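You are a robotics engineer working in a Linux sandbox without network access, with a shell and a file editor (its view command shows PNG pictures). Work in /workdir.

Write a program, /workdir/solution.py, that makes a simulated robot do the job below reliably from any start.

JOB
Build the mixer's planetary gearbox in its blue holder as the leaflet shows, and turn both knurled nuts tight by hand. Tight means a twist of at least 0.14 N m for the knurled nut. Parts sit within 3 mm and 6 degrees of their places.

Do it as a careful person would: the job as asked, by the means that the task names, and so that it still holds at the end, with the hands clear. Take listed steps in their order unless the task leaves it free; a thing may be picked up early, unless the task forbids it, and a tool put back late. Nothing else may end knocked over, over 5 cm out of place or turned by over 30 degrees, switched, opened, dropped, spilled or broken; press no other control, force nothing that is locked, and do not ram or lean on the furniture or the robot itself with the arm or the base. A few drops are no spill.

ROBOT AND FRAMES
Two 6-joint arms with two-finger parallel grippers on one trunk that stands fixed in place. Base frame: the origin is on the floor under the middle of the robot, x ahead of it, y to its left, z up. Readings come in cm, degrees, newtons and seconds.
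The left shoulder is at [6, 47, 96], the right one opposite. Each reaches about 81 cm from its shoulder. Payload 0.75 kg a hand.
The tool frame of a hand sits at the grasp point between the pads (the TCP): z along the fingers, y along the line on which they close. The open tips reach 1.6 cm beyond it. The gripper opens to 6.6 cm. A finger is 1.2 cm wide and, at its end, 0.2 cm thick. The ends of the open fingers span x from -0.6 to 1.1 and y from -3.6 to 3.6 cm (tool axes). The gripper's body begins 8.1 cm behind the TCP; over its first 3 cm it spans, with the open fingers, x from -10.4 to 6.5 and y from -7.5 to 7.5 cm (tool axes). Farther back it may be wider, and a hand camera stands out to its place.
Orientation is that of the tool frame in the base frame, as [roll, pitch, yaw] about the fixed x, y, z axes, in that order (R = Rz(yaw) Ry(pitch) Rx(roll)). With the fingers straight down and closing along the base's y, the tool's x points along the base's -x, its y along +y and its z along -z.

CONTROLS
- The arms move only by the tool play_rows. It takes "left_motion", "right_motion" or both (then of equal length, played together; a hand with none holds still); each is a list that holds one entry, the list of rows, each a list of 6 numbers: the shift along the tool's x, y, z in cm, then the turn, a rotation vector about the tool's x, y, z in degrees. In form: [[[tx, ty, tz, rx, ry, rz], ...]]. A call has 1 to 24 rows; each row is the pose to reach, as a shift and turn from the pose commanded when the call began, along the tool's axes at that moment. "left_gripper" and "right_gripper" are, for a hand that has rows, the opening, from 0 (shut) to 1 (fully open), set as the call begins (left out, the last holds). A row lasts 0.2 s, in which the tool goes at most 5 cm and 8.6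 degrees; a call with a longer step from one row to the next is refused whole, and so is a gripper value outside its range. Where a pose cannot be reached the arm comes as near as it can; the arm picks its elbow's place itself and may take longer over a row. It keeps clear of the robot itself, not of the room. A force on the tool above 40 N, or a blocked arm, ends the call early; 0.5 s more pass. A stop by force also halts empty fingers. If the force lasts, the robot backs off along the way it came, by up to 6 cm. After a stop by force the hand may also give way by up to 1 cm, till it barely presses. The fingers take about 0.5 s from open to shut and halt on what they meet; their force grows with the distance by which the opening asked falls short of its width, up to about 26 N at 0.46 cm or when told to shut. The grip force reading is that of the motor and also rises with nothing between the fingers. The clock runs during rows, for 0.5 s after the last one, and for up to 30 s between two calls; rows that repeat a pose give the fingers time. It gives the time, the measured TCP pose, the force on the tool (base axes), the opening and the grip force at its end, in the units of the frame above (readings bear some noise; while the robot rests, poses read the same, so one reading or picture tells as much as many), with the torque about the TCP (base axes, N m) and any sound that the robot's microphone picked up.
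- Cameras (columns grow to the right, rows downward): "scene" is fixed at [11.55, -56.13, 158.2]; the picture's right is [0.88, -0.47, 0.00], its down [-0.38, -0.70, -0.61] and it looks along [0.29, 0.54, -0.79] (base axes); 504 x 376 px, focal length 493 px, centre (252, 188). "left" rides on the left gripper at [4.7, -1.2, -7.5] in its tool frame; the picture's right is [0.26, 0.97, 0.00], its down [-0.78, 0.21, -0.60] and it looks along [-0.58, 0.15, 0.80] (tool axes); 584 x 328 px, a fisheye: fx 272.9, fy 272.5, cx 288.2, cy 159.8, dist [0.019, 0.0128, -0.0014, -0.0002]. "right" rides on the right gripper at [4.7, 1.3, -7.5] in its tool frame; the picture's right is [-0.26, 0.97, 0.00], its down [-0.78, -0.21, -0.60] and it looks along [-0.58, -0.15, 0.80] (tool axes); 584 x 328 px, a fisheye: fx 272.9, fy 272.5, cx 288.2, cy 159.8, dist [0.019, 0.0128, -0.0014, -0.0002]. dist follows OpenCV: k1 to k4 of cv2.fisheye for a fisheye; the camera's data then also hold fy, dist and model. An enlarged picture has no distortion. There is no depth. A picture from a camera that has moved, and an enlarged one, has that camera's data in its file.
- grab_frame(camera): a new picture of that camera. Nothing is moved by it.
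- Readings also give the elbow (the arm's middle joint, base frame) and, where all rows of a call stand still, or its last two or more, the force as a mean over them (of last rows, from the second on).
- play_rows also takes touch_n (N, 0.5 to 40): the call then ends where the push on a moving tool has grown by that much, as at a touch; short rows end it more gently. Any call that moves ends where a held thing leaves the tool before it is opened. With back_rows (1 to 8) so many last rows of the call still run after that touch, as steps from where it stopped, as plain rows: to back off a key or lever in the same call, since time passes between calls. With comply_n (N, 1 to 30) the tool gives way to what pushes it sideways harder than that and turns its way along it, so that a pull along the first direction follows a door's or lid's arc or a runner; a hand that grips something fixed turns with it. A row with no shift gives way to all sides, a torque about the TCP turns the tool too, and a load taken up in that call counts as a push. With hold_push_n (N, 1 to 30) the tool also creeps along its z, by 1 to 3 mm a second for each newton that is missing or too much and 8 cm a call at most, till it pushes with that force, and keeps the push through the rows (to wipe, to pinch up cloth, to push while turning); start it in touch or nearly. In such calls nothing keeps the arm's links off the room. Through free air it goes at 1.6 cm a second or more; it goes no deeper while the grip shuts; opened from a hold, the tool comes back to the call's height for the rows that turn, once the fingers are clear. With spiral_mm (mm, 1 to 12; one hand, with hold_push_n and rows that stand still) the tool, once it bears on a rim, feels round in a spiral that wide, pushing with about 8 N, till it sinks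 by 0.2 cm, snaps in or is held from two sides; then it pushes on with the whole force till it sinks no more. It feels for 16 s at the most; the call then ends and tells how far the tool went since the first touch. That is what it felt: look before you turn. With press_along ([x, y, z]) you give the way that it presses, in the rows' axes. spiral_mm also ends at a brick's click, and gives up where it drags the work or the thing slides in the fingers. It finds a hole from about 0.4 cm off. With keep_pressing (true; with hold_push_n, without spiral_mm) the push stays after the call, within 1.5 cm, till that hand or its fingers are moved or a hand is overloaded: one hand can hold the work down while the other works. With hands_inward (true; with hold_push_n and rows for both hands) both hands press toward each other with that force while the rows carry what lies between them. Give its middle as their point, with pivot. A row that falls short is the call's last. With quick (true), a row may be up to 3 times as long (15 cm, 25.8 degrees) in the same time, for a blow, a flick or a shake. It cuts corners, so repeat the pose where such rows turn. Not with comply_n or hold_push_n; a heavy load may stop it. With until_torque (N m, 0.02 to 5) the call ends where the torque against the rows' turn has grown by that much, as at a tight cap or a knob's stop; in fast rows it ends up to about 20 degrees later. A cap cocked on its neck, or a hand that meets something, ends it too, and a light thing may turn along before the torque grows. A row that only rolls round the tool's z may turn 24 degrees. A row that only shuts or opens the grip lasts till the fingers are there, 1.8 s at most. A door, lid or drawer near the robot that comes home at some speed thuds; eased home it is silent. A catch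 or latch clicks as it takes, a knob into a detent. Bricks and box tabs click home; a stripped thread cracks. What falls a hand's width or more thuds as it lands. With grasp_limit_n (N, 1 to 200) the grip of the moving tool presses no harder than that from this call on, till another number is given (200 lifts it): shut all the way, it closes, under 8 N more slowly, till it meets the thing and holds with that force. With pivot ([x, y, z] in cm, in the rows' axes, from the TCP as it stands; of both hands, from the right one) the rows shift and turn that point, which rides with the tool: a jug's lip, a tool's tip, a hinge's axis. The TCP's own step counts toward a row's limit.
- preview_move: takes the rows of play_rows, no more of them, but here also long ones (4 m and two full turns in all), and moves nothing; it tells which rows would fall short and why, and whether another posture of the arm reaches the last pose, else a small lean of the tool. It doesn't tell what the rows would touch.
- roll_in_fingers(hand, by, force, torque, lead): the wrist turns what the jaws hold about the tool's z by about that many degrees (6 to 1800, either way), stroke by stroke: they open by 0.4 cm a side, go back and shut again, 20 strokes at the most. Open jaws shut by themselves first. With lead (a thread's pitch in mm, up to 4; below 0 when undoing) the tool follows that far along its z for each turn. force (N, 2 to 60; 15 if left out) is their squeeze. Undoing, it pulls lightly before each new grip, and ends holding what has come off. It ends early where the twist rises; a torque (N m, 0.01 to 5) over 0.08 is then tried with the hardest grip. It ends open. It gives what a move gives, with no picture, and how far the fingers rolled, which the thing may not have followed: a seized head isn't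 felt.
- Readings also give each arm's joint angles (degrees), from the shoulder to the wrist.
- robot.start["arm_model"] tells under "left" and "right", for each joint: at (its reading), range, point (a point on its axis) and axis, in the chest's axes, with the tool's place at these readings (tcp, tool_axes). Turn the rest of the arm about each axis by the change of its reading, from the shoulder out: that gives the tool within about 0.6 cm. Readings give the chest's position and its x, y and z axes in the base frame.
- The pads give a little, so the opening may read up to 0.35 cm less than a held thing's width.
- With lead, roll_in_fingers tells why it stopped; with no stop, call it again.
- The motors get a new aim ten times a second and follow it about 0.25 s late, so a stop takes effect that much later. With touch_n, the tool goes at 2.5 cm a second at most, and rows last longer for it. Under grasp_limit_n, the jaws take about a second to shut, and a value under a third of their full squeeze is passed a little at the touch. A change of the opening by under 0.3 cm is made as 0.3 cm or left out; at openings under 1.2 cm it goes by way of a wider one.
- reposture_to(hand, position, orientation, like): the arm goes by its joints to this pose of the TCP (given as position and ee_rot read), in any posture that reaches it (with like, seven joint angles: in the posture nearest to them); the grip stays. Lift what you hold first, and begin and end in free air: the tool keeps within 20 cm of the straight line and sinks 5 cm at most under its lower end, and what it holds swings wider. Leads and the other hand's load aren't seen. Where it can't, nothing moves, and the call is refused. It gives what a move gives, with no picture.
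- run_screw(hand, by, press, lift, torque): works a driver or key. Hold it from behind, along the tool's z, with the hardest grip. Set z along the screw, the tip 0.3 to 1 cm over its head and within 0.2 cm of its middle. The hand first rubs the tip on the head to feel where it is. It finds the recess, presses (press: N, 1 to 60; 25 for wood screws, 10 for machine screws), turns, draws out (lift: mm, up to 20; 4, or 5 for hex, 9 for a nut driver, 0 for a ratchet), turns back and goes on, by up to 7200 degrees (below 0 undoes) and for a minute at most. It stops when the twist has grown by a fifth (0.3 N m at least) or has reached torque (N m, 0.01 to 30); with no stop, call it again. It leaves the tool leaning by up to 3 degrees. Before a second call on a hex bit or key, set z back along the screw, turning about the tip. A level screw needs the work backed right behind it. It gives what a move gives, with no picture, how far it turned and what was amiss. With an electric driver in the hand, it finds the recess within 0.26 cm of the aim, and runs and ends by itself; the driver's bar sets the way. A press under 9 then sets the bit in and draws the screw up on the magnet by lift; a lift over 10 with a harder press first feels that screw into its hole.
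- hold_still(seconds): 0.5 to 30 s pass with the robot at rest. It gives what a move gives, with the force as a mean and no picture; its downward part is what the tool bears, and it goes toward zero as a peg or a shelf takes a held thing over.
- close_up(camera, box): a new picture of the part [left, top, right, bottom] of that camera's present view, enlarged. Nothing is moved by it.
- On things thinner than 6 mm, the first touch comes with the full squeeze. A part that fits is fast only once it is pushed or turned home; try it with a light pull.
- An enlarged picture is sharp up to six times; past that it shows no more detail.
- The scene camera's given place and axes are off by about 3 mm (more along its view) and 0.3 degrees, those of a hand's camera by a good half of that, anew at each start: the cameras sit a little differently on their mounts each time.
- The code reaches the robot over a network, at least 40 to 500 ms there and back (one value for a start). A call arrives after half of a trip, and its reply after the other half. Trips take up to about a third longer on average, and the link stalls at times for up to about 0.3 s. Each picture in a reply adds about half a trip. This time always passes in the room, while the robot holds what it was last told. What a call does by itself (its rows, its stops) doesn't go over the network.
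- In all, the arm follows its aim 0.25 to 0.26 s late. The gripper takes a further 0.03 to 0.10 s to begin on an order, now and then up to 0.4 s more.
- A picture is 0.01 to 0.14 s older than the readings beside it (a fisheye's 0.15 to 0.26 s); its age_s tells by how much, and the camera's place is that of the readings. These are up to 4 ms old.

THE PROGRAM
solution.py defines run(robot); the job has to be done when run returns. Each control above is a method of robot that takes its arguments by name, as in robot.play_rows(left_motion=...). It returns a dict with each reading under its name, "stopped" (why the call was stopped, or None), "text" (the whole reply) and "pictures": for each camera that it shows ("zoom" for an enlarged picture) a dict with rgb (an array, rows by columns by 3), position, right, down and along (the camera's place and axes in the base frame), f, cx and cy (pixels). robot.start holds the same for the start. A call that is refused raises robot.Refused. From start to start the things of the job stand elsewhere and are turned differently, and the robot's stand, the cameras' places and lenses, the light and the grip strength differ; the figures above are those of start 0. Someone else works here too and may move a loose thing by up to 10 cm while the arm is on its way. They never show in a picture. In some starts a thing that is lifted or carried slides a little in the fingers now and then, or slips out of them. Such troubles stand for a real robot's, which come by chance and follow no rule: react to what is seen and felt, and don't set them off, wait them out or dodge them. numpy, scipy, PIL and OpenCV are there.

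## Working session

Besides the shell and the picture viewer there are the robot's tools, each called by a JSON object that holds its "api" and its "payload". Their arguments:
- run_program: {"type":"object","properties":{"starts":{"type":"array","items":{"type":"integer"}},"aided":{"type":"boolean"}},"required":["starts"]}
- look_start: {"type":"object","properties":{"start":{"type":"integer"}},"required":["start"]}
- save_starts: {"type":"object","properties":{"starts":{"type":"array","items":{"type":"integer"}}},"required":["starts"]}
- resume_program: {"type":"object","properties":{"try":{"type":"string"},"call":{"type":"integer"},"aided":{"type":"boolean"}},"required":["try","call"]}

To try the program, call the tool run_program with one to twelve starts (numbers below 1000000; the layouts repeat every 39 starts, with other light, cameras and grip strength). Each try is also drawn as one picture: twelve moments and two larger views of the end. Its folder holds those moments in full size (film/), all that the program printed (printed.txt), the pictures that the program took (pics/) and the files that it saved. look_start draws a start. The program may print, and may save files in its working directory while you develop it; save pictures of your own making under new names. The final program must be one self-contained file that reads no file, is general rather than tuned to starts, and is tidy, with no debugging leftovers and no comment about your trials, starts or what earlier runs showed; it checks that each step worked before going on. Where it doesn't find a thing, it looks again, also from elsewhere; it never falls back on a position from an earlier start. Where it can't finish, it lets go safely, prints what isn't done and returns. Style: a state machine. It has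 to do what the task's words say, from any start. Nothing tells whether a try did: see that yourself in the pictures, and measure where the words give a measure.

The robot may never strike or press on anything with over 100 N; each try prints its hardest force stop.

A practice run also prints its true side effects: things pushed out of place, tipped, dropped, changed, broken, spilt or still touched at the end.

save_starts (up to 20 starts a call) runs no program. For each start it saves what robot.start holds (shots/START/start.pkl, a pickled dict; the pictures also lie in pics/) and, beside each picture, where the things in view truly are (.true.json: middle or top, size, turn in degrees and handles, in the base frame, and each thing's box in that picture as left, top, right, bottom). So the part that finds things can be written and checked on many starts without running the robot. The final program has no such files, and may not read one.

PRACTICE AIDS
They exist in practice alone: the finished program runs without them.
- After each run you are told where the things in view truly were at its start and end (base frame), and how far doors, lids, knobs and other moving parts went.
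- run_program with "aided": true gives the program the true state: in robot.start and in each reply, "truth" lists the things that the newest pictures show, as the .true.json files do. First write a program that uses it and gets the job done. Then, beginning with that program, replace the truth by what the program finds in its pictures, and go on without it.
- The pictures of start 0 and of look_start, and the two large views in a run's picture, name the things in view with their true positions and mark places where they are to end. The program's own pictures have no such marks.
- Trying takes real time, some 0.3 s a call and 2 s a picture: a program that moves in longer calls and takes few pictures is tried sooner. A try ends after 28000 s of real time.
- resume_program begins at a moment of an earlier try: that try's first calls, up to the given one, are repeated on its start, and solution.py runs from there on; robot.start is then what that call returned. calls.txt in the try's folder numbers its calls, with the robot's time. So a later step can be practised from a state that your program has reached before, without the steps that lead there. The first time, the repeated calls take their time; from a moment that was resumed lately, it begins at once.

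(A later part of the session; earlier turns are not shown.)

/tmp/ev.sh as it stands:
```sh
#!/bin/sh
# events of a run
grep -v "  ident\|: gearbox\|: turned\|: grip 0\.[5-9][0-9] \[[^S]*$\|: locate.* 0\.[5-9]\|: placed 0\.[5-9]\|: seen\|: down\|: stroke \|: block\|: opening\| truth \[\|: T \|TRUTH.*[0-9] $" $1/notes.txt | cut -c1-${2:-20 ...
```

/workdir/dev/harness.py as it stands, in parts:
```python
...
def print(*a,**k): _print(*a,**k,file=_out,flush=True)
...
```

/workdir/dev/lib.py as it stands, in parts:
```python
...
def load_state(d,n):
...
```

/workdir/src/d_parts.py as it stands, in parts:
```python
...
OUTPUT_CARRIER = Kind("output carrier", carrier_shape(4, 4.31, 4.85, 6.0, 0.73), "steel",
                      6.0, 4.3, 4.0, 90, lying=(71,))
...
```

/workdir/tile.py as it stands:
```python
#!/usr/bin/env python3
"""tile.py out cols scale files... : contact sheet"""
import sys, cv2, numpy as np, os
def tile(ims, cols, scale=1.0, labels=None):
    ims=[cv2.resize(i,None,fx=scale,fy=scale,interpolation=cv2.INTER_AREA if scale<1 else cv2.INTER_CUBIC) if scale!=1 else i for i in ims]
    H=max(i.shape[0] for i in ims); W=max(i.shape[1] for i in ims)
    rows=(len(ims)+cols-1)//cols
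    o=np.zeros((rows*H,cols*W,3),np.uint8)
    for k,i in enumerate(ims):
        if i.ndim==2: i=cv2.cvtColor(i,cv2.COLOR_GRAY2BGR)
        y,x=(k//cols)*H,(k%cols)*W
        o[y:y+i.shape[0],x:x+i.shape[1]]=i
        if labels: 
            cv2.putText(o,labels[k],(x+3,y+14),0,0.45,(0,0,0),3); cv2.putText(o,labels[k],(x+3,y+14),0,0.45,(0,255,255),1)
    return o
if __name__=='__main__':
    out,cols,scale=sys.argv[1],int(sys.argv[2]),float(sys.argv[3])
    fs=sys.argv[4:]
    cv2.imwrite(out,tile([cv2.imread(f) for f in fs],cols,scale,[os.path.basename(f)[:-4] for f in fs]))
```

```bash
cd /workdir; cat /tmp/tr2.py; cat > /tmp/off.py <<'E'
exec(open('/workdir/dev/lib.py').read())
import re
for d in sys.argv[1:]:
    try: L=loadlog(d)
    except Exception: continue
    T={int(m[2]):int(m[1]) for m in re.finditer(r'^(\d+): T (\d+)',open(d+'/notes.txt').read(),re.M)}
    if 12 not in T: continue
    out=[]
    for b in range(9,14):
        if b not in T: continue
        last={}
        for l in L:
            if 'name' in l and l['n']<=T[b] and l['r'].get('truth'):
                for x in l['r']['truth']:
                    if x['centre'][2]>77.7: last[x['name']]=x
        ref=last.get('tall black ring gear'); c=last.get('black planet carrier')
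        out.append('%d:%s'%(b,(np.array(c['centre'])-ref['centre'])[:2].round(2)))
    print(d,*out)
E
python3 /tmp/off.py runs/040_start* runs/026_start* runs/025_start*; grep -n "bronze planet\|short bronze" -A14 runs/040_start7/notes.txt | sed -n '/== bronze/,$p' | grep -v "ident\|locate\|opening" | cut -c1-330 | head -90
```

```text
exec(open('/workdir/dev/lib.py').read())
d,lo,hi=sys.argv[1],int(sys.argv[2]),int(sys.argv[3]); names=sys.argv[4:]
last=None
for l in loadlog(d):
    if 'name' not in l or not lo<=l['n']<=hi: continue
    r=l['r']; s=' | '.join('%s %s t%d y%d'%(x['name'][:9],x['centre'],x['tilt'],x['yaw']) for nm in names for x in r.get('truth') or [] if nm in x['name'] and x['centre'][2]>77.7)
    a='left' if 'left_motion' in l['args'] else 'right'
    if s!=last: print(l['n'],s,r.get(a+'_wrist_force'))
    last=s
runs/040_start14 9:[ 0.  -0.1] 10:[ 0.  -0.1] 11:[0. 0.] 12:[0. 0.] 13:[0. 0.]
runs/040_start3 9:[0.  0.1] 10:[0.  0.1] 11:[0.  0.2] 12:[0.  0.2] 13:[0. 0.]
runs/040_start5 9:[0.  0.1] 10:[0.1 0.1] 11:[0.1 0. ] 12:[0. 0.] 13:[0. 0.]
runs/040_start7 9:[0. 0.] 10:[ 0.  -0.1] 11:[0.1 0. ] 12:[0.1 0. ]
runs/040_start8 9:[-0.1  0.1] 10:[0.  0.1] 11:[0.1 0.1] 12:[0.  0.1] 13:[0.  0.1]
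298:486: == bronze planet left -20 90 120 0.53  [39.71 -1.32 74.45] 0.00
302-503: grip 0.81 [ 0.    0.01  0.01 -0.03 -0.03  0.01]
303-505: gearbox 0.63 391 [ 0.08 -0.21 -0.02  0.34  0.61 -0.1 ]
304-505: turned housing 119.60 [-0.   -0.   -0.    0.    0.   -0.09]
305-505: turned black planet carrier 58.04 [0.02 0.   0.   0.   0.   0.25]
306-505: grip 0.82 [-0.   -0.    0.   -0.01 -0.01 -0.11]
307-505: seen [ 0.12 -0.41 -2.49  0.15  0.6  -0.35] over entry 1.66
308-511: gearbox 0.67 391 [-0.   -0.01 -0.02  0.02 -0.03  0.06]
309-511: turned housing 134.94 [-0.   -0.   -0.    0.    0.   -0.04]
310-511: turned black planet carrier 84.10 [ 0.   -0.01  0.    0.    0.   -0.53]
311-511: grip 0.79 [-0.    0.   -0.   -0.01 -0.    0.  ]
312-511: seen [ 0.02  0.04 -1.2   0.4  -0.24 -0.35] over entry 0.37
313-518: down 0.37/0.05/0 0.07/0.12/-2 0.11/0.06/-1 0.06/0.08/-2 -0.07/0.13/-1 -0.33/0.07/-1 -0.37/0.07/-1 -0.51/0.05/-1 left 0.02
314-519: gearbox 0.67 391 [-0.02 -0.04  0.    0.3  -0.22  0.04]
--
325:524: == bronze planet right -25 140 240 0.68  [44.86 -8.87 74.45] 0.00
329-546: grip 0.74 [-0.09  0.06  0.02 -0.03 -0.01 -0.13]
330-549: gearbox 0.66 690 [ 0.1  -0.01 -0.02  0.07  0.05 -0.21]
331-549: turned housing 238.52 [ 0.   -0.   -0.   -0.   -0.   -0.07]
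332-549: turned black planet carrier 105.26 [ 0.02 -0.    0.   -0.    0.   -0.26]
333-549: grip 0.58 [ 0.01  0.   -0.    0.   -0.01 -0.85]
334-549: seen [ 0.05  0.06 -2.59  0.16 -0.17 -0.02] over entry 1.76
335-554: gearbox 0.67 663 [ 0.02  0.04  0.   -0.04 -0.06  0.02]
336-554: turned housing 243.84 [ 0.   -0.   -0.   -0.   -0.   -0.05]
337-554: turned black planet carrier 97.79 [ 0.01  0.    0.   -0.   -0.    0.16]
338-554: grip 0.58 [ 0.   -0.   -0.01 -0.01 -0.01  0.21]
339-554: seen [-0.15  0.03 -1.26  0.07  0.23  0.04] over entry 0.43
340-561: down 0.43/0.15/0 0.35/0.14/0 0.06/0.18/0 -0.05/0.15/-1 -0.10/0.07/-0 -0.29/0.08/-1 -0.44/0.23/0 -0.65/0.23/3 left -0.12
341-563: gearbox 0.50 627 [-0.01  0.   -0.01 -0.03 -0.03  0.01]
--
352:568: == bronze planet left -20 110 90 1.55  [41.02 -5.52 74.45] 0.00
356-586: grip 0.77 [-0.03  0.07  0.02 -0.01 -0.04  0.39]
357-588: gearbox 0.75 731 [-0.01 -0.2  -0.01 -0.04  0.14  0.08]
358-588: turned housing 341.51 [ 0.   -0.   -0.   -0.   -0.    0.04]
359-588: turned black planet carrier 208.54 [-0.  0. -0.  0. -0. -0.]
360-588: grip 0.77 [-0.   -0.   -0.   -0.02  0.   -0.  ]
361-588: seen [ 0.03 -0.32 -3.06  0.5   0.11  0.05] over entry 2.23
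362-591: gearbox 0.76 738 [ 0.01 -0.01 -0.   -0.03  0.01 -0.09]
363-591: turned housing 347.69 [ 0.   -0.   -0.   -0.   -0.    0.02]
364-591: turned black planet carrier 202.77 [-0.    0.   -0.   -0.   -0.    0.05]
365-591: grip 0.80 [-0.    0.   -0.01 -0.02  0.    0.05]
366-591: seen [ 0.05  0.06 -1.47  0.07 -0.26  0.09] over entry 0.64
367-596: down 0.64/0.08/0 0.41/0.08/-2 0.27/0.02/-1 -0.11/0.08/-1 -0.21/0.07/-1 -0.54/0.06/-0 left -0.01
368-597: gearbox 0.75 719 [-0.01  0.01  0.02  0.02 -0.04  0.06]
--
379:602: == short bronze ring gear left -20 300 120 1.18  [46.4  28.08 74.7 ] 0.00
383-623: grip 0.76 [ 0.02  0.04 -0.02  0.06 -0.04  0.12]
384-626: gearbox 0.69 794 [ 0.03 -0.2  -0.02  0.07  0.25 -0.  ]
385-626: turned housing 331.42 [-0.   -0.   -0.   -0.   -0.    0.03]
386-626: turned black planet carrier 267.79 [ 0.    0.    0.   -0.   -0.   -0.09]
387-626: grip 0.74 [-0.    0.01 -0.02 -0.03  0.1  -0.03]
388-626: seen [ 0.25 -0.13 -4.1  -0.14  0.02  0.06] over entry 1.20
389-631: gearbox 0.69 791 [ 0.03 -0.01  0.01 -0.04 -0.    0.04]
390-631: turned housing 336.70 [ 0.   -0.   -0.   -0.   -0.   -0.02]
391-631: turned black planet carrier 281.57 [-0.    0.    0.   -0.   -0.   -0.05]
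392-631: grip 0.77 [ 0.   -0.    0.   -0.02  0.1  -0.07]
393-631: seen [ 0.04 -0.05 -3.44 -0.43 -0.09 -0.11] over entry 0.54
394-663: down 0.54/0.06/0 0.46/0.12/0 0.07/0.17/-0 -0.05/0.04/-2 -0.07/0.02/0 -0.11/0.09/2 -0.12/0.04/2 -0.13/0.10/2 -0.54/0.03/-2 -1.19/0.13/-1 -1.16/0.04/1 -1.40/0.06/1 -1.65/0.08/1 -1.70/0.14/4 -1.77/0.23/5 -1.78/0.25/6 -1.78/0.16/3 -1.78/0.16/7 -1.80/0.20/7 -1.88/0.24/9 -1.89/0.18/6 -1.87/0.13/4 -1.89/0.17/7 -1.91/0.16/5 -1.
395-665: gearbox 0.32 717 [ 0.17  0.05  0.14 -0.73  1.65  1.19]
--
444:Not done: short bronze ring gear, motor pinion, end cover, small bearing, knurled nut, knurled nut
```

```bash
cd /workdir; cat > /tmp/off2.py <<'E'
exec(open('/workdir/dev/lib.py').read())
import re
for d in sys.argv[1:]:
    T={int(m[2]):int(m[1]) for m in re.finditer(r'^(\d+): T (\d+)',open(d+'/notes.txt').read(),re.M)}
    if 12 not in T: continue
    out=[]
    for b in range(9,14):
        if b not in T: continue
        j=load_state(d,T[b]); out.append('%d:%s'%(b,(j.built[8].frame-j.built[0].frame)[:2,3].round(2)))
    print(d,*out)
E
python3 /tmp/off2.py runs/040_start*; sed -n 394,420p runs/040_start7/notes.txt | cut -c1-420; python3 /tmp/tr2.py runs/040_start7 626 700 "short" "black planet" "bronze planet" | cut -c1-330; python3 tile.py v/a.png 3 0.7 runs/040_start7/dbg_0597.jpg runs/040_start7/dbg_0601.jpg runs/040_start7/dbg_0626.jpg runs/040_start7/dbg_0631.jpg runs/040_start7/dbg_0665.jpg
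```

```text
runs/040_start14 9:[ 0.01 -0.07] 10:[-0.01 -0.05] 11:[-0.04 -0.03] 12:[-0.    0.04] 13:[0.   0.04]
runs/040_start3 9:[-0.04  0.02] 10:[0.03 0.08] 11:[0.03 0.12] 12:[0.02 0.13] 13:[0.02 0.12]
runs/040_start5 9:[-0.01  0.05] 10:[0.09 0.08] 11:[0.07 0.07] 12:[0.04 0.01] 13:[0.02 0.01]
runs/040_start7 9:[ 0.02 -0.07] 10:[ 0.05 -0.09] 11:[ 0.17 -0.01] 12:[0.17 0.  ]
runs/040_start8 9:[-0.02  0.08] 10:[0.01 0.12] 11:[0.01 0.15] 12:[0.   0.18] 13:[0.01 0.17]
663: down 0.54/0.06/0 0.46/0.12/0 0.07/0.17/-0 -0.05/0.04/-2 -0.07/0.02/0 -0.11/0.09/2 -0.12/0.04/2 -0.13/0.10/2 -0.54/0.03/-2 -1.19/0.13/-1 -1.16/0.04/1 -1.40/0.06/1 -1.65/0.08/1 -1.70/0.14/4 -1.77/0.23/5 -1.78/0.25/6 -1.78/0.16/3 -1.78/0.16/7 -1.80/0.20/7 -1.88/0.24/9 -1.89/0.18/6 -1.87/0.13/4 -1.89/0.17/7 -1.91/0.16/5 -1.91/0.18/6 -1.91/0.19/8 -1.92/0.20/7 -1.92/0.20/7 -1.92/0.20/6 -1.91/0.23/6 -1.91/0.23/7 -1.92/
665: gearbox 0.32 717 [ 0.17  0.05  0.14 -0.73  1.65  1.19]
665: turned housing 33.48 [-0.01 -0.    0.   -0.    0.    0.05]
665: turned black planet carrier 29.68 [-0.01 -0.03  0.    0.    0.   -7.6 ]
665: grip 0.68 [-0.   -0.01  0.01 -0.12 -0.13 -0.15] SLID 0.80 [ 0.03 -0.04  0.06 -2.92 -2.08  0.18]
665: seen [-0.12  0.05 -0.95 -0.98  1.28  1.94] over entry -1.95
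   truth [50.4, 0.4, 82.8] [82.0, 83.6] yaw 90.0 tilt 1
673: gearbox 0.37 857 [-0.22  0.04 -0.16 -0.64 -0.77  1.22]
673: turned housing 271.39 [-0.02 -0.03 -0.    0.   -0.    3.83]
673: turned black planet carrier 292.26 [-0.   -0.   -0.    0.   -0.    0.12]
673: grip 0.74 [-0.    0.   -0.01 -0.01  0.01  0.1 ]
673: seen [-0.28  0.12 -3.5  -0.24 -1.39  5.08] over entry 0.60
705: down 0.60/0.30/0 0.52/0.15/-1 0.42/0.12/-0 0.01/0.11/-3 -0.02/0.08/-0 -0.02/0.01/0 -0.02/0.05/1 -0.03/0.06/3 -0.03/0.09/5 -0.03/0.08/4 -0.03/0.08/1 -0.03/0.08/3 -0.04/0.10/6 -0.05/0.11/6 -0.05/0.11/3 -0.05/0.12/6 -0.08/0.11/2 -0.08/0.11/3 -0.09/0.12/2 -0.10/0.08/11 -0.41/0.17/0 -0.52/0.13/11 -0.53/0.14/4 -0.53/0.14/5 -0.52/0.16/8 -0.53/0.11/6 -0.54/0.11/4 -0.54/0.12/8 -0.54/0.12/7 -0.55/0.12/6 -0.54/0.14/11 -0.5
707: gearbox 0.57 732 [-0.05 -0.    0.01  0.3  -0.33  2.25]
707: turned housing 244.04 [-0.   -0.   -0.   -0.   -0.    0.14]
707: turned black planet carrier 254.41 [-0.    0.    0.    0.   -0.    0.03]
707: grip 0.50 [-0.02  0.04  0.07  0.18  0.2   0.14] SLID 0.76 [-0.07  0.12  0.04  7.89  4.29 -0.81]
707: seen [  0.11  -0.02  -2.42 -10.09  -7.26   3.75] over entry -0.48
   truth [50.0, 0.4, 84.1] [82.4, 85.9] yaw 95.0 tilt 12
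711: gearbox 0.58 800 [-0.04  0.05 -0.04  0.04 -0.89  0.16]
711: turned housing 267.91 [-0.    0.    0.    0.    0.    0.01]
711: turned black planet carrier 278.22 [-0.    0.    0.    0.    0.   -0.07]
711: grip 0.73 [-0.01  0.02  0.01  0.11  0.1   0.15]
711: seen [ 0.07  0.05 -3.58 -0.19 -0.83 -0.08] over entry 0.68
753: down 0.68/0.09/0 0.70/0.11/-1 0.72/0.21/0 0.50/0.14/0 0.27/0.06/-0 0.17/0.03/0 0.06/0.06/1 0.05/0.06/1 0.05/0.08/3 0.04/0.11/4 0.01/0.15/6 0.00/0.10/4 0.00/0.09/5 0.00/0.08/4 0.00/0.08/6 0.00/0.08/4 0.00/0.05/5 0.00/0.05/5 0.01/0.11/5 0.01/0.12/5 0.01/0.15/4 0.01/0.15/6 -0.02/0.10/5 -0.04/0.19/7 -0.04/0.19/7 -0.08/0.15/6 -0.09/0.16/8 -0.21/0.26/4 -0.30/0.24/4 -1.01/0.29/1 -1.12/0.31/1 -1.52/0.10/3 -1.55/0.17/4 -
755: gearbox 0.16 691 [ 0.    0.01  0.16  0.33 -0.1   1.14]
755: turned housing 153.58 [ 0.01  0.    0.   -0.    0.   -0.61]
626 short bro [49.9, 0.6, 85.8] t1 y90 | black pla [50.3, 0.4, 80.9] t0 y13 | bronze pl [49.3, 1.5, 81.9] t0 y-43 | bronze pl [49.9, -1.0, 81.9] t0 y-32 | bronze pl [51.8, 0.8, 81.9] t0 y166 None
627 short bro [50.0, 0.5, 85.4] t1 y90 | black pla [50.3, 0.4, 80.9] t0 y13 | bronze pl [49.3, 1.5, 81.9] t0 y-43 | bronze pl [49.9, -1.0, 81.9] t0 y-32 | bronze pl [51.8, 0.8, 81.9] t0 y166 [-7.1, 8.6, -0.4]
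628 short bro [50.4, 0.3, 85.4] t1 y90 | black pla [50.3, 0.4, 80.9] t0 y13 | bronze pl [49.3, 1.5, 81.9] t0 y-43 | bronze pl [49.9, -1.0, 81.9] t0 y-32 | bronze pl [51.8, 0.8, 81.9] t0 y166 [1.9, -1.9, 1.1]
629 short bro [50.3, 0.4, 85.2] t1 y90 | black pla [50.3, 0.4, 80.9] t0 y13 | bronze pl [49.3, 1.5, 81.9] t0 y-43 | bronze pl [49.9, -1.0, 81.9] t0 y-32 | bronze pl [51.8, 0.8, 81.9] t0 y166 [0.1, 0.0, -0.2]
630 short bro [50.1, 0.5, 85.2] t1 y90 | black pla [50.3, 0.4, 80.9] t0 y13 | bronze pl [49.3, 1.5, 81.9] t0 y-43 | bronze pl [49.9, -1.0, 81.9] t0 y-32 | bronze pl [51.8, 0.8, 81.9] t0 y166 [-2.9, 3.4, 1.0]
632 short bro [50.1, 0.5, 85.1] t1 y90 | black pla [50.3, 0.4, 80.9] t0 y13 | bronze pl [49.3, 1.5, 81.9] t0 y-43 | bronze pl [49.9, -1.0, 81.9] t0 y-32 | bronze pl [51.8, 0.8, 81.9] t0 y166 [-2.1, 3.0, 1.4]
633 short bro [50.1, 0.5, 84.7] t1 y90 | black pla [50.3, 0.4, 80.9] t0 y13 | bronze pl [49.3, 1.5, 81.9] t0 y-43 | bronze pl [49.9, -1.0, 81.9] t0 y-32 | bronze pl [51.8, 0.8, 81.9] t0 y166 [-5.0, 5.9, 0.6]
634 short bro [50.2, 0.4, 84.6] t1 y90 | black pla [50.3, 0.4, 80.9] t0 y13 | bronze pl [49.3, 1.5, 81.9] t0 y-43 | bronze pl [49.9, -1.0, 81.9] t0 y-32 | bronze pl [51.8, 0.8, 81.9] t0 y166 [-9.7, 10.1, -1.1]
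636 short bro [50.2, 0.3, 84.5] t1 y90 | black pla [50.3, 0.4, 80.9] t0 y13 | bronze pl [49.3, 1.5, 81.9] t0 y-43 | bronze pl [49.9, -1.0, 81.9] t0 y-32 | bronze pl [51.8, 0.8, 81.9] t0 y166 [0.6, 0.1, 2.5]
637 short bro [50.2, 0.3, 84.5] t1 y91 | black pla [50.3, 0.4, 80.9] t0 y13 | bronze pl [49.3, 1.5, 81.9] t0 y-43 | bronze pl [49.9, -1.0, 81.9] t0 y-32 | bronze pl [51.8, 0.8, 81.9] t0 y166 [-6.4, 6.3, 2.6]
638 short bro [50.3, 0.3, 84.5] t1 y90 | black pla [50.3, 0.4, 80.9] t0 y13 | bronze pl [49.3, 1.5, 81.9] t0 y-43 | bronze pl [49.9, -1.0, 81.9] t0 y-32 | bronze pl [51.8, 0.8, 81.9] t0 y166 [-2.0, 1.1, 2.7]
639 short bro [50.2, 0.4, 84.1] t2 y90 | black pla [50.3, 0.4, 80.9] t0 y13 | bronze pl [49.3, 1.6, 81.9] t0 y-43 | bronze pl [49.9, -1.0, 81.9] t0 y-32 | bronze pl [51.8, 0.8, 81.9] t0 y166 [-8.2, 7.4, -1.2]
640 short bro [50.1, 0.5, 83.5] t2 y90 | black pla [50.3, 0.4, 80.9] t0 y13 | bronze pl [49.3, 1.6, 81.9] t0 y-43 | bronze pl [49.9, -1.0, 81.9] t0 y-32 | bronze pl [51.8, 0.8, 81.9] t0 y166 [-7.5, 9.1, 0.2]
641 short bro [50.2, 0.4, 83.5] t2 y90 | black pla [50.3, 0.4, 80.9] t0 y13 | bronze pl [49.3, 1.5, 81.9] t0 y-43 | bronze pl [49.9, -1.0, 81.9] t0 y-32 | bronze pl [51.8, 0.8, 81.9] t0 y166 [0.3, 0.3, 1.6]
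642 short bro [50.2, 0.4, 83.3] t2 y90 | black pla [50.3, 0.4, 81.0] t1 y13 | bronze pl [49.3, 1.5, 81.9] t1 y-43 | bronze pl [49.9, -1.0, 81.9] t1 y-32 | bronze pl [51.8, 0.7, 81.9] t1 y166 [-0.9, 0.8, 1.8]
643 short bro [50.2, 0.4, 83.0] t2 y90 | black pla [50.4, 0.4, 81.0] t3 y13 | bronze pl [49.4, 1.5, 82.0] t3 y-43 | bronze pl [50.0, -1.0, 81.9] t3 y-32 | bronze pl [51.9, 0.8, 81.8] t4 y166 [-7.8, 7.6, 2.3]
644 short bro [50.3, 0.4, 83.0] t2 y90 | black pla [50.4, 0.4, 81.0] t5 y13 | bronze pl [49.5, 1.5, 82.0] t5 y-43 | bronze pl [50.1, -1.0, 82.0] t5 y-32 | bronze pl [51.9, 0.8, 81.8] t6 y166 [-8.8, 9.5, 5.0]
645 short bro [50.4, 0.4, 82.9] t2 y90 | black pla [50.5, 0.4, 81.0] t8 y13 | bronze pl [49.7, 1.5, 82.1] t8 y-43 | bronze pl [50.2, -1.0, 82.0] t8 y-32 | bronze pl [52.1, 0.7, 81.8] t9 y165 [-10.0, 11.6, 6.3]
646 short bro [50.4, 0.4, 82.9] t2 y90 | black pla [50.5, 0.4, 81.0] t8 y13 | bronze pl [49.7, 1.5, 82.1] t8 y-43 | bronze pl [50.3, -1.0, 82.0] t8 y-32 | bronze pl [52.1, 0.7, 81.8] t10 y165 [-1.2, 2.7, 7.0]
647 short bro [50.3, 0.4, 82.9] t2 y90 | black pla [50.5, 0.4, 81.0] t7 y13 | bronze pl [49.6, 1.5, 82.1] t7 y-43 | bronze pl [50.2, -1.0, 82.0] t7 y-32 | bronze pl [52.0, 0.8, 81.8] t10 y166 [-8.9, 8.9, 4.1]
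648 short bro [50.3, 0.4, 82.9] t2 y90 | black pla [50.5, 0.4, 81.0] t7 y13 | bronze pl [49.6, 1.5, 82.1] t7 y-43 | bronze pl [50.2, -1.0, 82.0] t7 y-32 | bronze pl [52.0, 0.8, 81.8] t11 y166 [-3.4, 5.3, 8.0]
649 short bro [50.4, 0.4, 82.9] t2 y90 | black pla [50.5, 0.4, 81.0] t8 y13 | bronze pl [49.6, 1.5, 82.1] t8 y-43 | bronze pl [50.2, -1.0, 82.0] t8 y-32 | bronze pl [52.1, 0.7, 81.8] t12 y166 [-1.4, 3.3, 7.9]
650 short bro [50.4, 0.4, 82.8] t1 y90 | black pla [50.5, 0.4, 81.1] t9 y13 | bronze pl [49.7, 1.5, 82.2] t9 y-43 | bronze pl [50.2, -1.0, 82.1] t9 y-32 | bronze pl [52.1, 0.7, 81.8] t13 y166 [4.8, -1.9, 9.9]
651 short bro [50.4, 0.4, 82.8] t1 y90 | black pla [50.4, 0.4, 81.1] t9 y13 | bronze pl [49.6, 1.5, 82.1] t9 y-43 | bronze pl [50.2, -1.0, 82.1] t9 y-32 | bronze pl [52.0, 0.8, 81.8] t15 y165 [-7.2, 9.4, 6.6]
652 short bro [50.3, 0.4, 82.8] t1 y90 | black pla [50.4, 0.4, 81.1] t9 y13 | bronze pl [49.5, 1.5, 82.2] t9 y-43 | bronze pl [50.1, -1.0, 82.1] t9 y-32 | bronze pl [52.0, 0.8, 81.8] t15 y165 [-6.0, 7.5, 5.5]
653 short bro [50.3, 0.4, 82.8] t1 y90 | black pla [50.4, 0.4, 81.1] t10 y13 | bronze pl [49.6, 1.5, 82.2] t10 y-43 | bronze pl [50.1, -1.0, 82.1] t10 y-32 | bronze pl [52.0, 0.7, 81.8] t16 y165 [-8.1, 10.5, 8.2]
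654 short bro [50.3, 0.4, 82.8] t1 y90 | black pla [50.4, 0.4, 81.1] t10 y13 | bronze pl [49.6, 1.5, 82.2] t10 y-43 | bronze pl [50.1, -1.0, 82.1] t10 y-33 | bronze pl [52.0, 0.7, 81.8] t16 y165 [-8.9, 9.7, 5.8]
655 short bro [50.4, 0.4, 82.8] t1 y90 | black pla [50.4, 0.4, 81.1] t10 y13 | bronze pl [49.6, 1.5, 82.2] t10 y-43 | bronze pl [50.1, -1.0, 82.1] t10 y-33 | bronze pl [52.0, 0.7, 81.8] t17 y165 [-8.5, 10.9, 6.7]
656 short bro [50.4, 0.4, 82.8] t1 y90 | black pla [50.4, 0.4, 81.1] t10 y13 | bronze pl [49.6, 1.5, 82.2] t10 y-44 | bronze pl [50.1, -1.0, 82.1] t10 y-33 | bronze pl [52.0, 0.7, 81.8] t17 y165 [5.0, -2.2, 8.9]
657 short bro [50.4, 0.4, 82.8] t1 y90 | black pla [50.4, 0.4, 81.1] t10 y12 | bronze pl [49.6, 1.6, 82.2] t10 y-44 | bronze pl [50.1, -1.0, 82.1] t10 y-33 | bronze pl [52.0, 0.8, 81.8] t18 y164 [-1.6, 3.7, 8.1]
658 short bro [50.4, 0.4, 82.8] t1 y90 | black pla [50.4, 0.4, 81.1] t10 y12 | bronze pl [49.6, 1.6, 82.2] t10 y-44 | bronze pl [50.1, -1.0, 82.2] t10 y-34 | bronze pl [52.0, 0.8, 81.8] t18 y164 [2.3, -1.2, 8.1]
659 short bro [50.4, 0.4, 82.8] t1 y90 | black pla [50.4, 0.4, 81.1] t10 y12 | bronze pl [49.6, 1.6, 82.2] t10 y-44 | bronze pl [50.1, -1.0, 82.1] t10 y-34 | bronze pl [52.0, 0.8, 81.8] t18 y164 [-8.1, 10.5, 7.4]
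660 short bro [50.4, 0.4, 82.8] t1 y90 | black pla [50.4, 0.4, 81.1] t10 y12 | bronze pl [49.6, 1.6, 82.2] t10 y-45 | bronze pl [50.1, -1.0, 82.1] t10 y-34 | bronze pl [52.0, 0.8, 81.8] t18 y164 [-1.7, 4.4, 7.5]
661 short bro [50.4, 0.4, 82.8] t1 y90 | black pla [50.4, 0.4, 81.1] t10 y11 | bronze pl [49.6, 1.6, 82.2] t10 y-45 | bronze pl [50.1, -1.0, 82.1] t10 y-34 | bronze pl [52.0, 0.8, 81.9] t19 y163 [-1.5, 2.2, 8.4]
663 short bro [50.4, 0.4, 82.8] t1 y90 | black pla [50.4, 0.5, 81.1] t10 y11 | bronze pl [49.6, 1.6, 82.2] t10 y-45 | bronze pl [50.1, -1.0, 82.1] t10 y-34 | bronze pl [52.0, 0.8, 81.9] t19 y163 [-8.1, 9.7, 6.0]
664 short bro [50.4, 0.4, 82.8] t1 y90 | black pla [50.3, 0.5, 81.1] t9 y11 | bronze pl [49.5, 1.6, 82.2] t9 y-45 | bronze pl [50.0, -1.0, 82.1] t9 y-35 | bronze pl [52.0, 0.8, 81.9] t18 y163 [2.6, -1.4, 4.6]
666 short bro [50.5, 0.8, 85.6] t2 y92 | black pla [50.1, 0.4, 80.9] t0 y12 | bronze pl [49.2, 1.6, 81.9] t0 y-44 | bronze pl [49.7, -1.0, 81.9] t0 y-34 | bronze pl [51.6, 0.7, 81.9] t0 y164 [-2.7, 2.6, -4.1]
667 short bro [50.5, 0.6, 85.3] t2 y92 | black pla [50.1, 0.4, 80.9] t0 y12 | bronze pl [49.2, 1.6, 81.9] t0 y-44 | bronze pl [49.7, -1.0, 81.9] t0 y-34 | bronze pl [51.6, 0.7, 81.9] t0 y164 [5.9, -6.6, -1.0]
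668 short bro [50.3, 0.5, 85.5] t3 y91 | black pla [50.1, 0.4, 80.9] t0 y12 | bronze pl [49.2, 1.6, 81.9] t0 y-44 | bronze pl [49.7, -1.0, 81.9] t0 y-34 | bronze pl [51.6, 0.7, 81.9] t0 y164 [-7.3, 6.5, -0.8]
670 short bro [50.4, 0.4, 85.5] t3 y91 | black pla [50.1, 0.4, 80.9] t0 y12 | bronze pl [49.2, 1.6, 81.9] t0 y-44 | bronze pl [49.7, -1.0, 81.9] t0 y-34 | bronze pl [51.6, 0.7, 81.9] t0 y164 [-11.6, 10.7, -1.8]
672 short bro [50.4, 0.4, 85.2] t3 y91 | black pla [50.1, 0.4, 80.9] t0 y12 | bronze pl [49.2, 1.6, 81.9] t0 y-44 | bronze pl [49.7, -1.0, 81.9] t0 y-34 | bronze pl [51.6, 0.7, 81.9] t0 y164 [2.2, -3.3, 1.4]
674 short bro [50.3, 0.5, 85.1] t3 y92 | black pla [50.1, 0.4, 80.9] t0 y12 | bronze pl [49.2, 1.6, 81.9] t0 y-44 | bronze pl [49.7, -1.0, 81.9] t0 y-34 | bronze pl [51.6, 0.7, 81.9] t0 y164 [4.6, -4.5, 0.7]
675 short bro [50.3, 0.5, 85.0] t4 y93 | black pla [50.1, 0.4, 80.9] t0 y12 | bronze pl [49.2, 1.6, 81.9] t0 y-44 | bronze pl [49.7, -1.0, 81.9] t0 y-34 | bronze pl [51.6, 0.7, 81.9] t0 y164 [3.2, -2.5, 1.1]
676 short bro [50.0, 0.5, 84.7] t4 y93 | black pla [50.1, 0.4, 80.9] t0 y12 | bronze pl [49.2, 1.6, 81.9] t0 y-44 | bronze pl [49.7, -1.0, 81.9] t0 y-34 | bronze pl [51.6, 0.7, 81.9] t0 y164 [-10.8, 10.9, -1.3]
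677 short bro [50.0, 0.5, 84.6] t4 y93 | black pla [50.1, 0.4, 80.9] t0 y12 | bronze pl [49.2, 1.6, 81.9] t0 y-44 | bronze pl [49.7, -1.0, 81.9] t0 y-34 | bronze pl [51.6, 0.7, 81.9] t0 y164 [-1.6, 2.0, 1.2]
678 short bro [50.1, 0.5, 84.6] t3 y94 | black pla [50.1, 0.4, 80.9] t0 y12 | bronze pl [49.2, 1.6, 81.9] t0 y-44 | bronze pl [49.7, -1.0, 81.9] t0 y-34 | bronze pl [51.6, 0.7, 81.9] t0 y164 [-1.3, 1.6, 1.7]
679 short bro [50.2, 0.4, 84.6] t3 y94 | black pla [50.1, 0.4, 80.9] t0 y12 | bronze pl [49.2, 1.6, 81.9] t0 y-44 | bronze pl [49.7, -1.0, 81.9] t0 y-34 | bronze pl [51.6, 0.7, 81.9] t0 y164 [-11.2, 12.0, 1.9]
680 short bro [50.2, 0.4, 84.6] t3 y94 | black pla [50.2, 0.4, 80.9] t0 y12 | bronze pl [49.2, 1.6, 81.9] t0 y-44 | bronze pl [49.7, -1.0, 81.9] t0 y-34 | bronze pl [51.6, 0.7, 81.9] t0 y164 [-4.9, 4.7, 4.1]
681 short bro [50.2, 0.4, 84.6] t3 y94 | black pla [50.2, 0.4, 80.9] t0 y12 | bronze pl [49.2, 1.6, 81.9] t0 y-44 | bronze pl [49.7, -1.0, 81.9] t0 y-34 | bronze pl [51.7, 0.7, 81.9] t0 y164 [-1.5, 1.9, 5.9]
682 short bro [50.2, 0.4, 84.6] t3 y94 | black pla [50.2, 0.4, 80.9] t0 y12 | bronze pl [49.2, 1.6, 81.9] t0 y-44 | bronze pl [49.7, -1.0, 81.9] t0 y-33 | bronze pl [51.7, 0.7, 81.9] t0 y165 [-5.4, 6.6, 4.9]
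683 short bro [50.1, 0.4, 84.6] t4 y95 | black pla [50.1, 0.4, 80.9] t0 y12 | bronze pl [49.2, 1.6, 81.9] t0 y-44 | bronze pl [49.7, -1.0, 81.9] t0 y-33 | bronze pl [51.6, 0.8, 81.9] t0 y165 [-10.3, 10.5, 2.3]
685 short bro [50.1, 0.4, 84.6] t4 y95 | black pla [50.1, 0.4, 80.9] t0 y12 | bronze pl [49.2, 1.6, 81.9] t0 y-43 | bronze pl [49.7, -1.0, 81.9] t0 y-33 | bronze pl [51.6, 0.8, 81.9] t0 y165 [4.1, -2.9, 7.1]
687 short bro [50.1, 0.3, 84.6] t3 y95 | black pla [50.1, 0.4, 80.9] t0 y12 | bronze pl [49.2, 1.5, 81.9] t0 y-43 | bronze pl [49.7, -1.0, 81.9] t0 y-33 | bronze pl [51.6, 0.8, 81.9] t0 y165 [-11.2, 10.6, 3.8]
689 short bro [50.0, 0.3, 84.6] t3 y95 | black pla [50.1, 0.4, 80.9] t0 y13 | bronze pl [49.1, 1.5, 81.9] t0 y-43 | bronze pl [49.7, -1.0, 81.9] t0 y-33 | bronze pl [51.6, 0.8, 81.9] t0 y165 [-7.5, 7.5, 3.5]
690 short bro [50.0, 0.4, 84.6] t3 y95 | black pla [50.1, 0.4, 80.9] t0 y13 | bronze pl [49.1, 1.5, 81.9] t0 y-43 | bronze pl [49.7, -1.0, 81.9] t0 y-33 | bronze pl [51.6, 0.8, 81.9] t0 y165 [-10.6, 9.5, 3.9]
691 short bro [50.0, 0.4, 84.6] t3 y95 | black pla [50.1, 0.4, 80.9] t0 y13 | bronze pl [49.1, 1.6, 81.9] t0 y-43 | bronze pl [49.7, -1.0, 81.9] t0 y-32 | bronze pl [51.6, 0.8, 81.9] t0 y166 [-6.0, 5.9, 3.5]
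692 short bro [50.0, 0.4, 84.6] t4 y96 | black pla [50.2, 0.4, 81.0] t1 y13 | bronze pl [49.2, 1.5, 81.9] t1 y-43 | bronze pl [49.8, -1.0, 81.9] t1 y-32 | bronze pl [51.7, 0.8, 81.9] t1 y166 [4.0, -5.5, 12.5]
693 short bro [49.9, 0.5, 84.2] t9 y96 | black pla [50.1, 0.5, 81.0] t1 y13 | bronze pl [49.1, 1.6, 81.9] t1 y-43 | bronze pl [49.7, -0.9, 81.9] t1 y-32 | bronze pl [51.6, 0.9, 81.9] t1 y166 [-9.7, 8.5, 1.4]
694 short bro [50.0, 0.4, 84.2] t11 y95 | black pla [50.1, 0.4, 80.9] t0 y13 | bronze pl [49.1, 1.5, 81.9] t0 y-42 | bronze pl [49.7, -1.0, 81.9] t0 y-32 | bronze pl [51.6, 0.8, 81.9] t0 y166 [6.1, -5.8, 11.9]
695 short bro [50.0, 0.4, 84.2] t12 y95 | black pla [50.1, 0.4, 80.9] t0 y13 | bronze pl [49.1, 1.5, 81.9] t0 y-42 | bronze pl [49.7, -1.0, 81.9] t0 y-32 | bronze pl [51.6, 0.8, 81.9] t0 y166 [-7.2, 7.0, 5.0]
696 short bro [50.0, 0.3, 84.2] t12 y95 | black pla [50.1, 0.4, 80.9] t0 y13 | bronze pl [49.1, 1.5, 81.9] t0 y-42 | bronze pl [49.8, -1.0, 81.9] t0 y-32 | bronze pl [51.6, 0.8, 81.9] t0 y166 [-12.5, 11.6, 6.4]
697 short bro [50.1, 0.3, 84.2] t12 y95 | black pla [50.2, 0.4, 81.0] t1 y14 | bronze pl [49.2, 1.5, 81.9] t1 y-42 | bronze pl [49.8, -1.0, 81.9] t1 y-32 | bronze pl [51.7, 0.8, 81.9] t1 y166 [3.3, -3.4, 8.8]
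698 short bro [50.1, 0.3, 84.2] t12 y95 | black pla [50.2, 0.4, 81.0] t1 y14 | bronze pl [49.2, 1.5, 81.9] t1 y-42 | bronze pl [49.8, -1.0, 81.9] t1 y-31 | bronze pl [51.7, 0.8, 81.9] t1 y167 [-8.1, 6.4, 7.3]
699 short bro [50.0, 0.3, 84.2] t12 y95 | black pla [50.2, 0.4, 81.0] t1 y14 | bronze pl [49.2, 1.5, 81.9] t1 y-42 | bronze pl [49.8, -1.0, 81.9] t1 y-31 | bronze pl [51.6, 0.8, 81.9] t1 y167 [-10.4, 9.0, 5.4]
700 short bro [50.1, 0.3, 84.2] t12 y95 | black pla [50.2, 0.4, 81.0] t1 y14 | bronze pl [49.2, 1.5, 81.9] t1 y-42 | bronze pl [49.8, -1.0, 81.9] t1 y-31 | bronze pl [51.7, 0.8, 81.9] t1 y167 [-11.4, 10.5, 8.8][ WARN:0@0.009] global loadsave.cpp:275 findDecoder imread_('runs/040_start7/dbg_0601.jpg'): can't open/read file: check file path/integrity
Traceback (most recent call last):
  File "/workdir/tile.py", line 19, in <module>
    cv2.imwrite(out,tile([cv2.imread(f) for f in fs],cols,scale,[os.path.basename(f)[:-4] for f in fs]))
                    ~~~~^^^^^^^^^^^^^^^^^^^^^^^^^^^^^^^^^^^^^^^^^^^^^^^^^^^^^^^^^^^^^^^^^^^^^^^^^^^^^^^
  File "/workdir/tile.py", line 5, in tile
    ims=[cv2.resize(i,None,fx=scale,fy=scale,interpolation=cv2.INTER_AREA if scale<1 else cv2.INTER_CUBIC) if scale!=1 else i for i in ims]
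         ~~~~~~~~~~^^^^^^^^^^^^^^^^^^^^^^^^^^^^^^^^^^^^^^^^^^^^^^^^^^^^^^^^^^^^^^^^^^^^^^^^^^^^^^^^^^^^^^^
cv2.error: OpenCV(4.12.0) /io/opencv/modules/imgproc/src/resize.cpp:4208: error: (-215:Assertion failed) !ssize.empty() in function 'resize'
```

View /workdir/v/a.png

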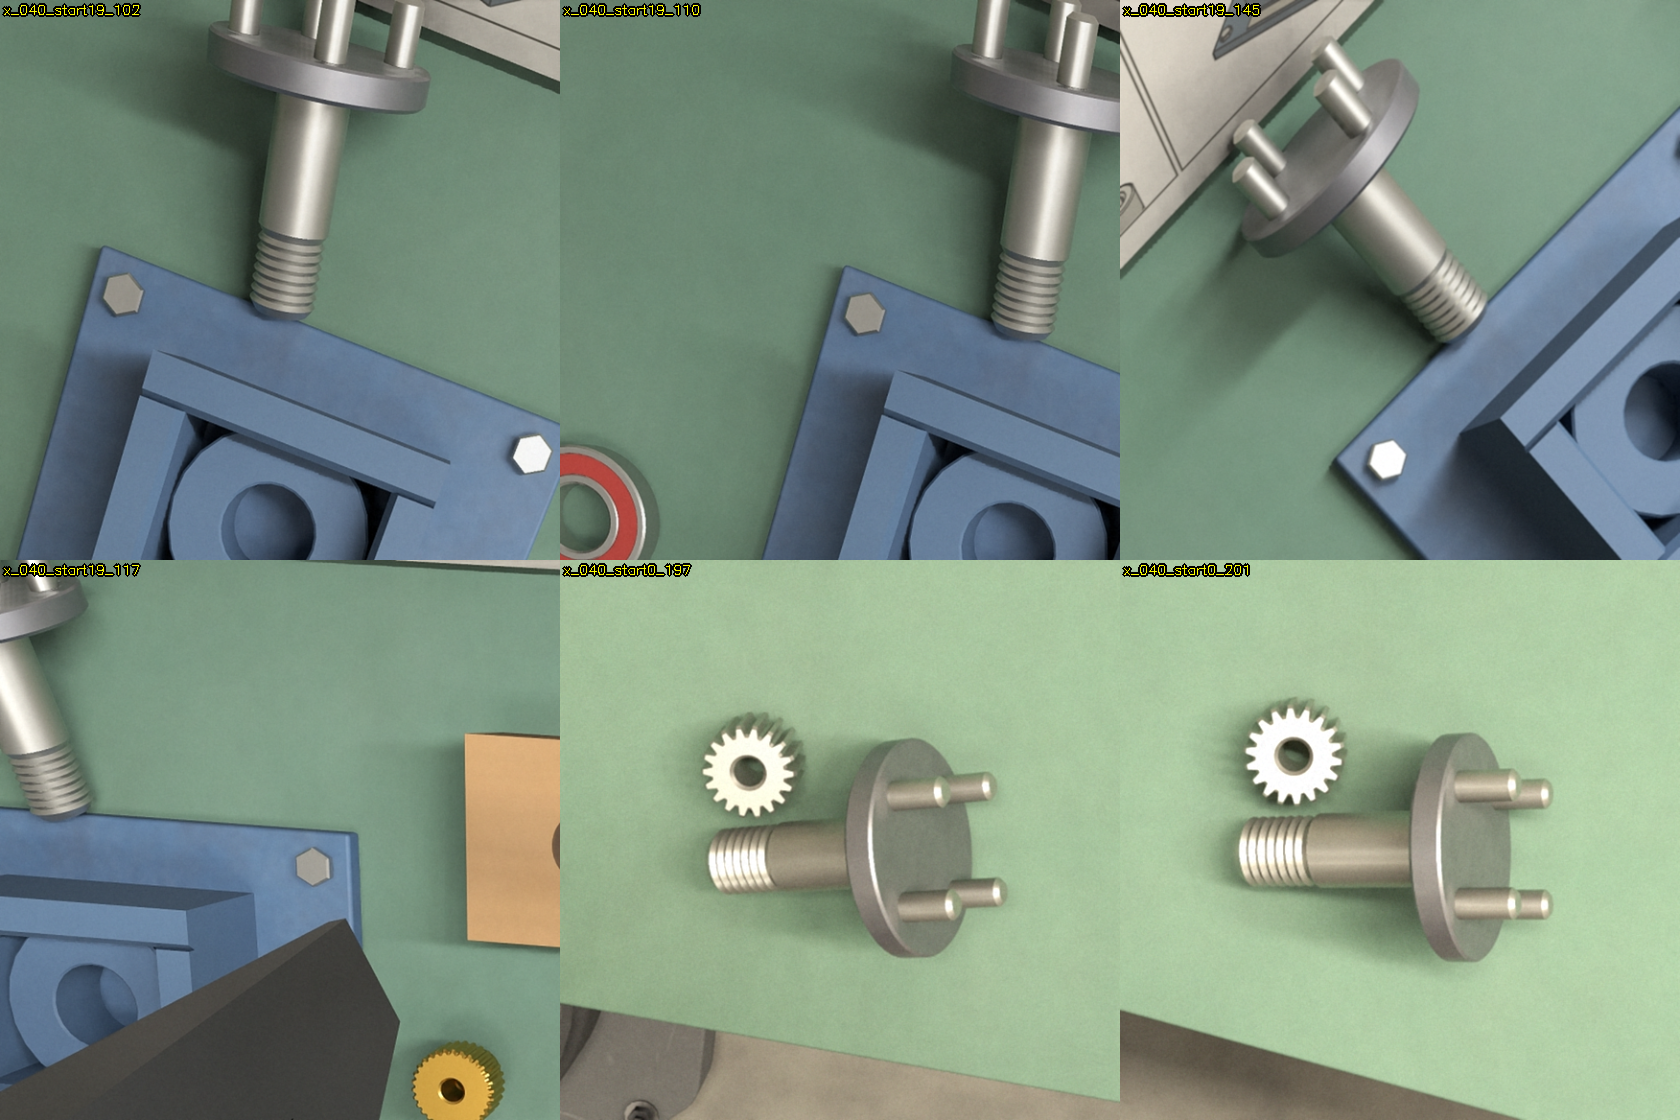

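```bash
cd /workdir; for r in 3 5 14 8 7; do grep -h ": gearbox" runs/040_start$r/notes.txt | awk '{print $3}' | sort -n | head -8 | tr '\n' ' '; echo; done
python3 - <<'E'
exec(open('/workdir/dev/lib.py').read())
L=loadlog('runs/040_start19')
for n in (102,110,145,117,105,133,135):
    fs=[l for l in L if l.get('fit')==n]
    print(n,len(fs),fs[0]['frame'][:3,3])
t=[x for l in L if 'name' in l for x in l['r'].get('truth') or [] if x['name']=='output carrier']; print(t[-1])
t=[x for l in loadlog('runs/040_start0') if 'name' in l for x in l['r'].get('truth') or [] if x['name']=='output carrier']; print(t[-1])
j=load_state('runs/040_start19',303); print([ (t.frame) for t in j.world.things if t.kind is OUTPUT_CARRIER], j.world.foot)
E
grep -n "" runs/040_start19/calls.txt | sed -n 300,303p | cut -c1-200; grep -c . runs/040_start0/notes.txt; sh /tmp/ev.sh runs/040_start0 | grep -v lacking | tail
```

```text
0.29 0.32 0.36 0.46 0.57 0.58 0.59 0.59 
0.39 0.42 0.45 0.46 0.54 0.54 0.54 0.55 
0.29 0.32 0.44 0.48 0.52 0.54 0.54 0.54 
0.00 0.00 0.00 0.00 0.00 0.00 0.00 0.38 
0.12 0.16 0.22 0.22 0.23 0.23 0.23 0.24 
102 36 [ 48.33 -12.65 103.18]
110 58 [ 48.45 -12.46 103.28]
145 34 [ 51.24   1.04 103.34]
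117 52 [ 52.43 -28.41 104.12]
105 56 [ 48.39 -12.56 103.21]
133 52 [ 37.22 -23.61 103.26]
135 28 [ 37.25 -23.58 103.32]
{'name': 'output carrier', 'centre': [52.2, -7.7, 75.6], 'size': [4.3, 4.3, 6.0], 'yaw': 46.0, 'tilt': 71, 'foot_top_z': [72.1, 79.0]}
{'name': 'output carrier', 'centre': [40.5, -38.1, 75.6], 'size': [4.3, 4.3, 6.0], 'yaw': -149.0, 'tilt': 71, 'foot_top_z': [71.9, 79.3]}
[array([[ 0.26, -0.19,  0.95, 49.09],
       [ 0.31,  0.95,  0.1 , -8.28],
       [-0.91,  0.26,  0.31, 74.72],
       [ 0.  ,  0.  ,  0.  ,  1.  ]])] 54.89600106233757
300:300 680.0 s play_rows
301:301 682.6 s play_rows
302:302 683.9 s play_rows
303:303 684.2 s close_up
429
121: grip 0.58 [-0.04 -0.03  0.    0.06  0.39  0.19] SLID 0.72 [-0.08 -0.09  0.   -1.85  1.74 -0.22]
126: == large bearing left -40 120 110 4.68  [60.96  3.54 74.45] 0.00
140: !! play_rows ['stopped in row 7 (left hand): the held thing left the tool; the commanded pose is now the measured one']
pick: stopped in row 7 (left hand): the held thing left the tool; the commanded pose is now the measured one
150: == large bearing left 45 320 290 6.96  [62.52  4.11 74.45] 0.00
186: == output carrier right -25 0 240 0.61  [ 48.9  -38.17  77.  ] 0.00
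190: locate output carrier 0.06 [-0.8   1.1  -0.58 -0.14  0.1  -0.28]
pick: the output carrier is not where it was
The output carrier is not to be found.
Not done: output carrier, steel planet, steel planet, steel planet, steel planet, tall black ring gear, black planet carrier, bronze planet, bronze planet, bronze planet, short bronze ring gear, motor
```

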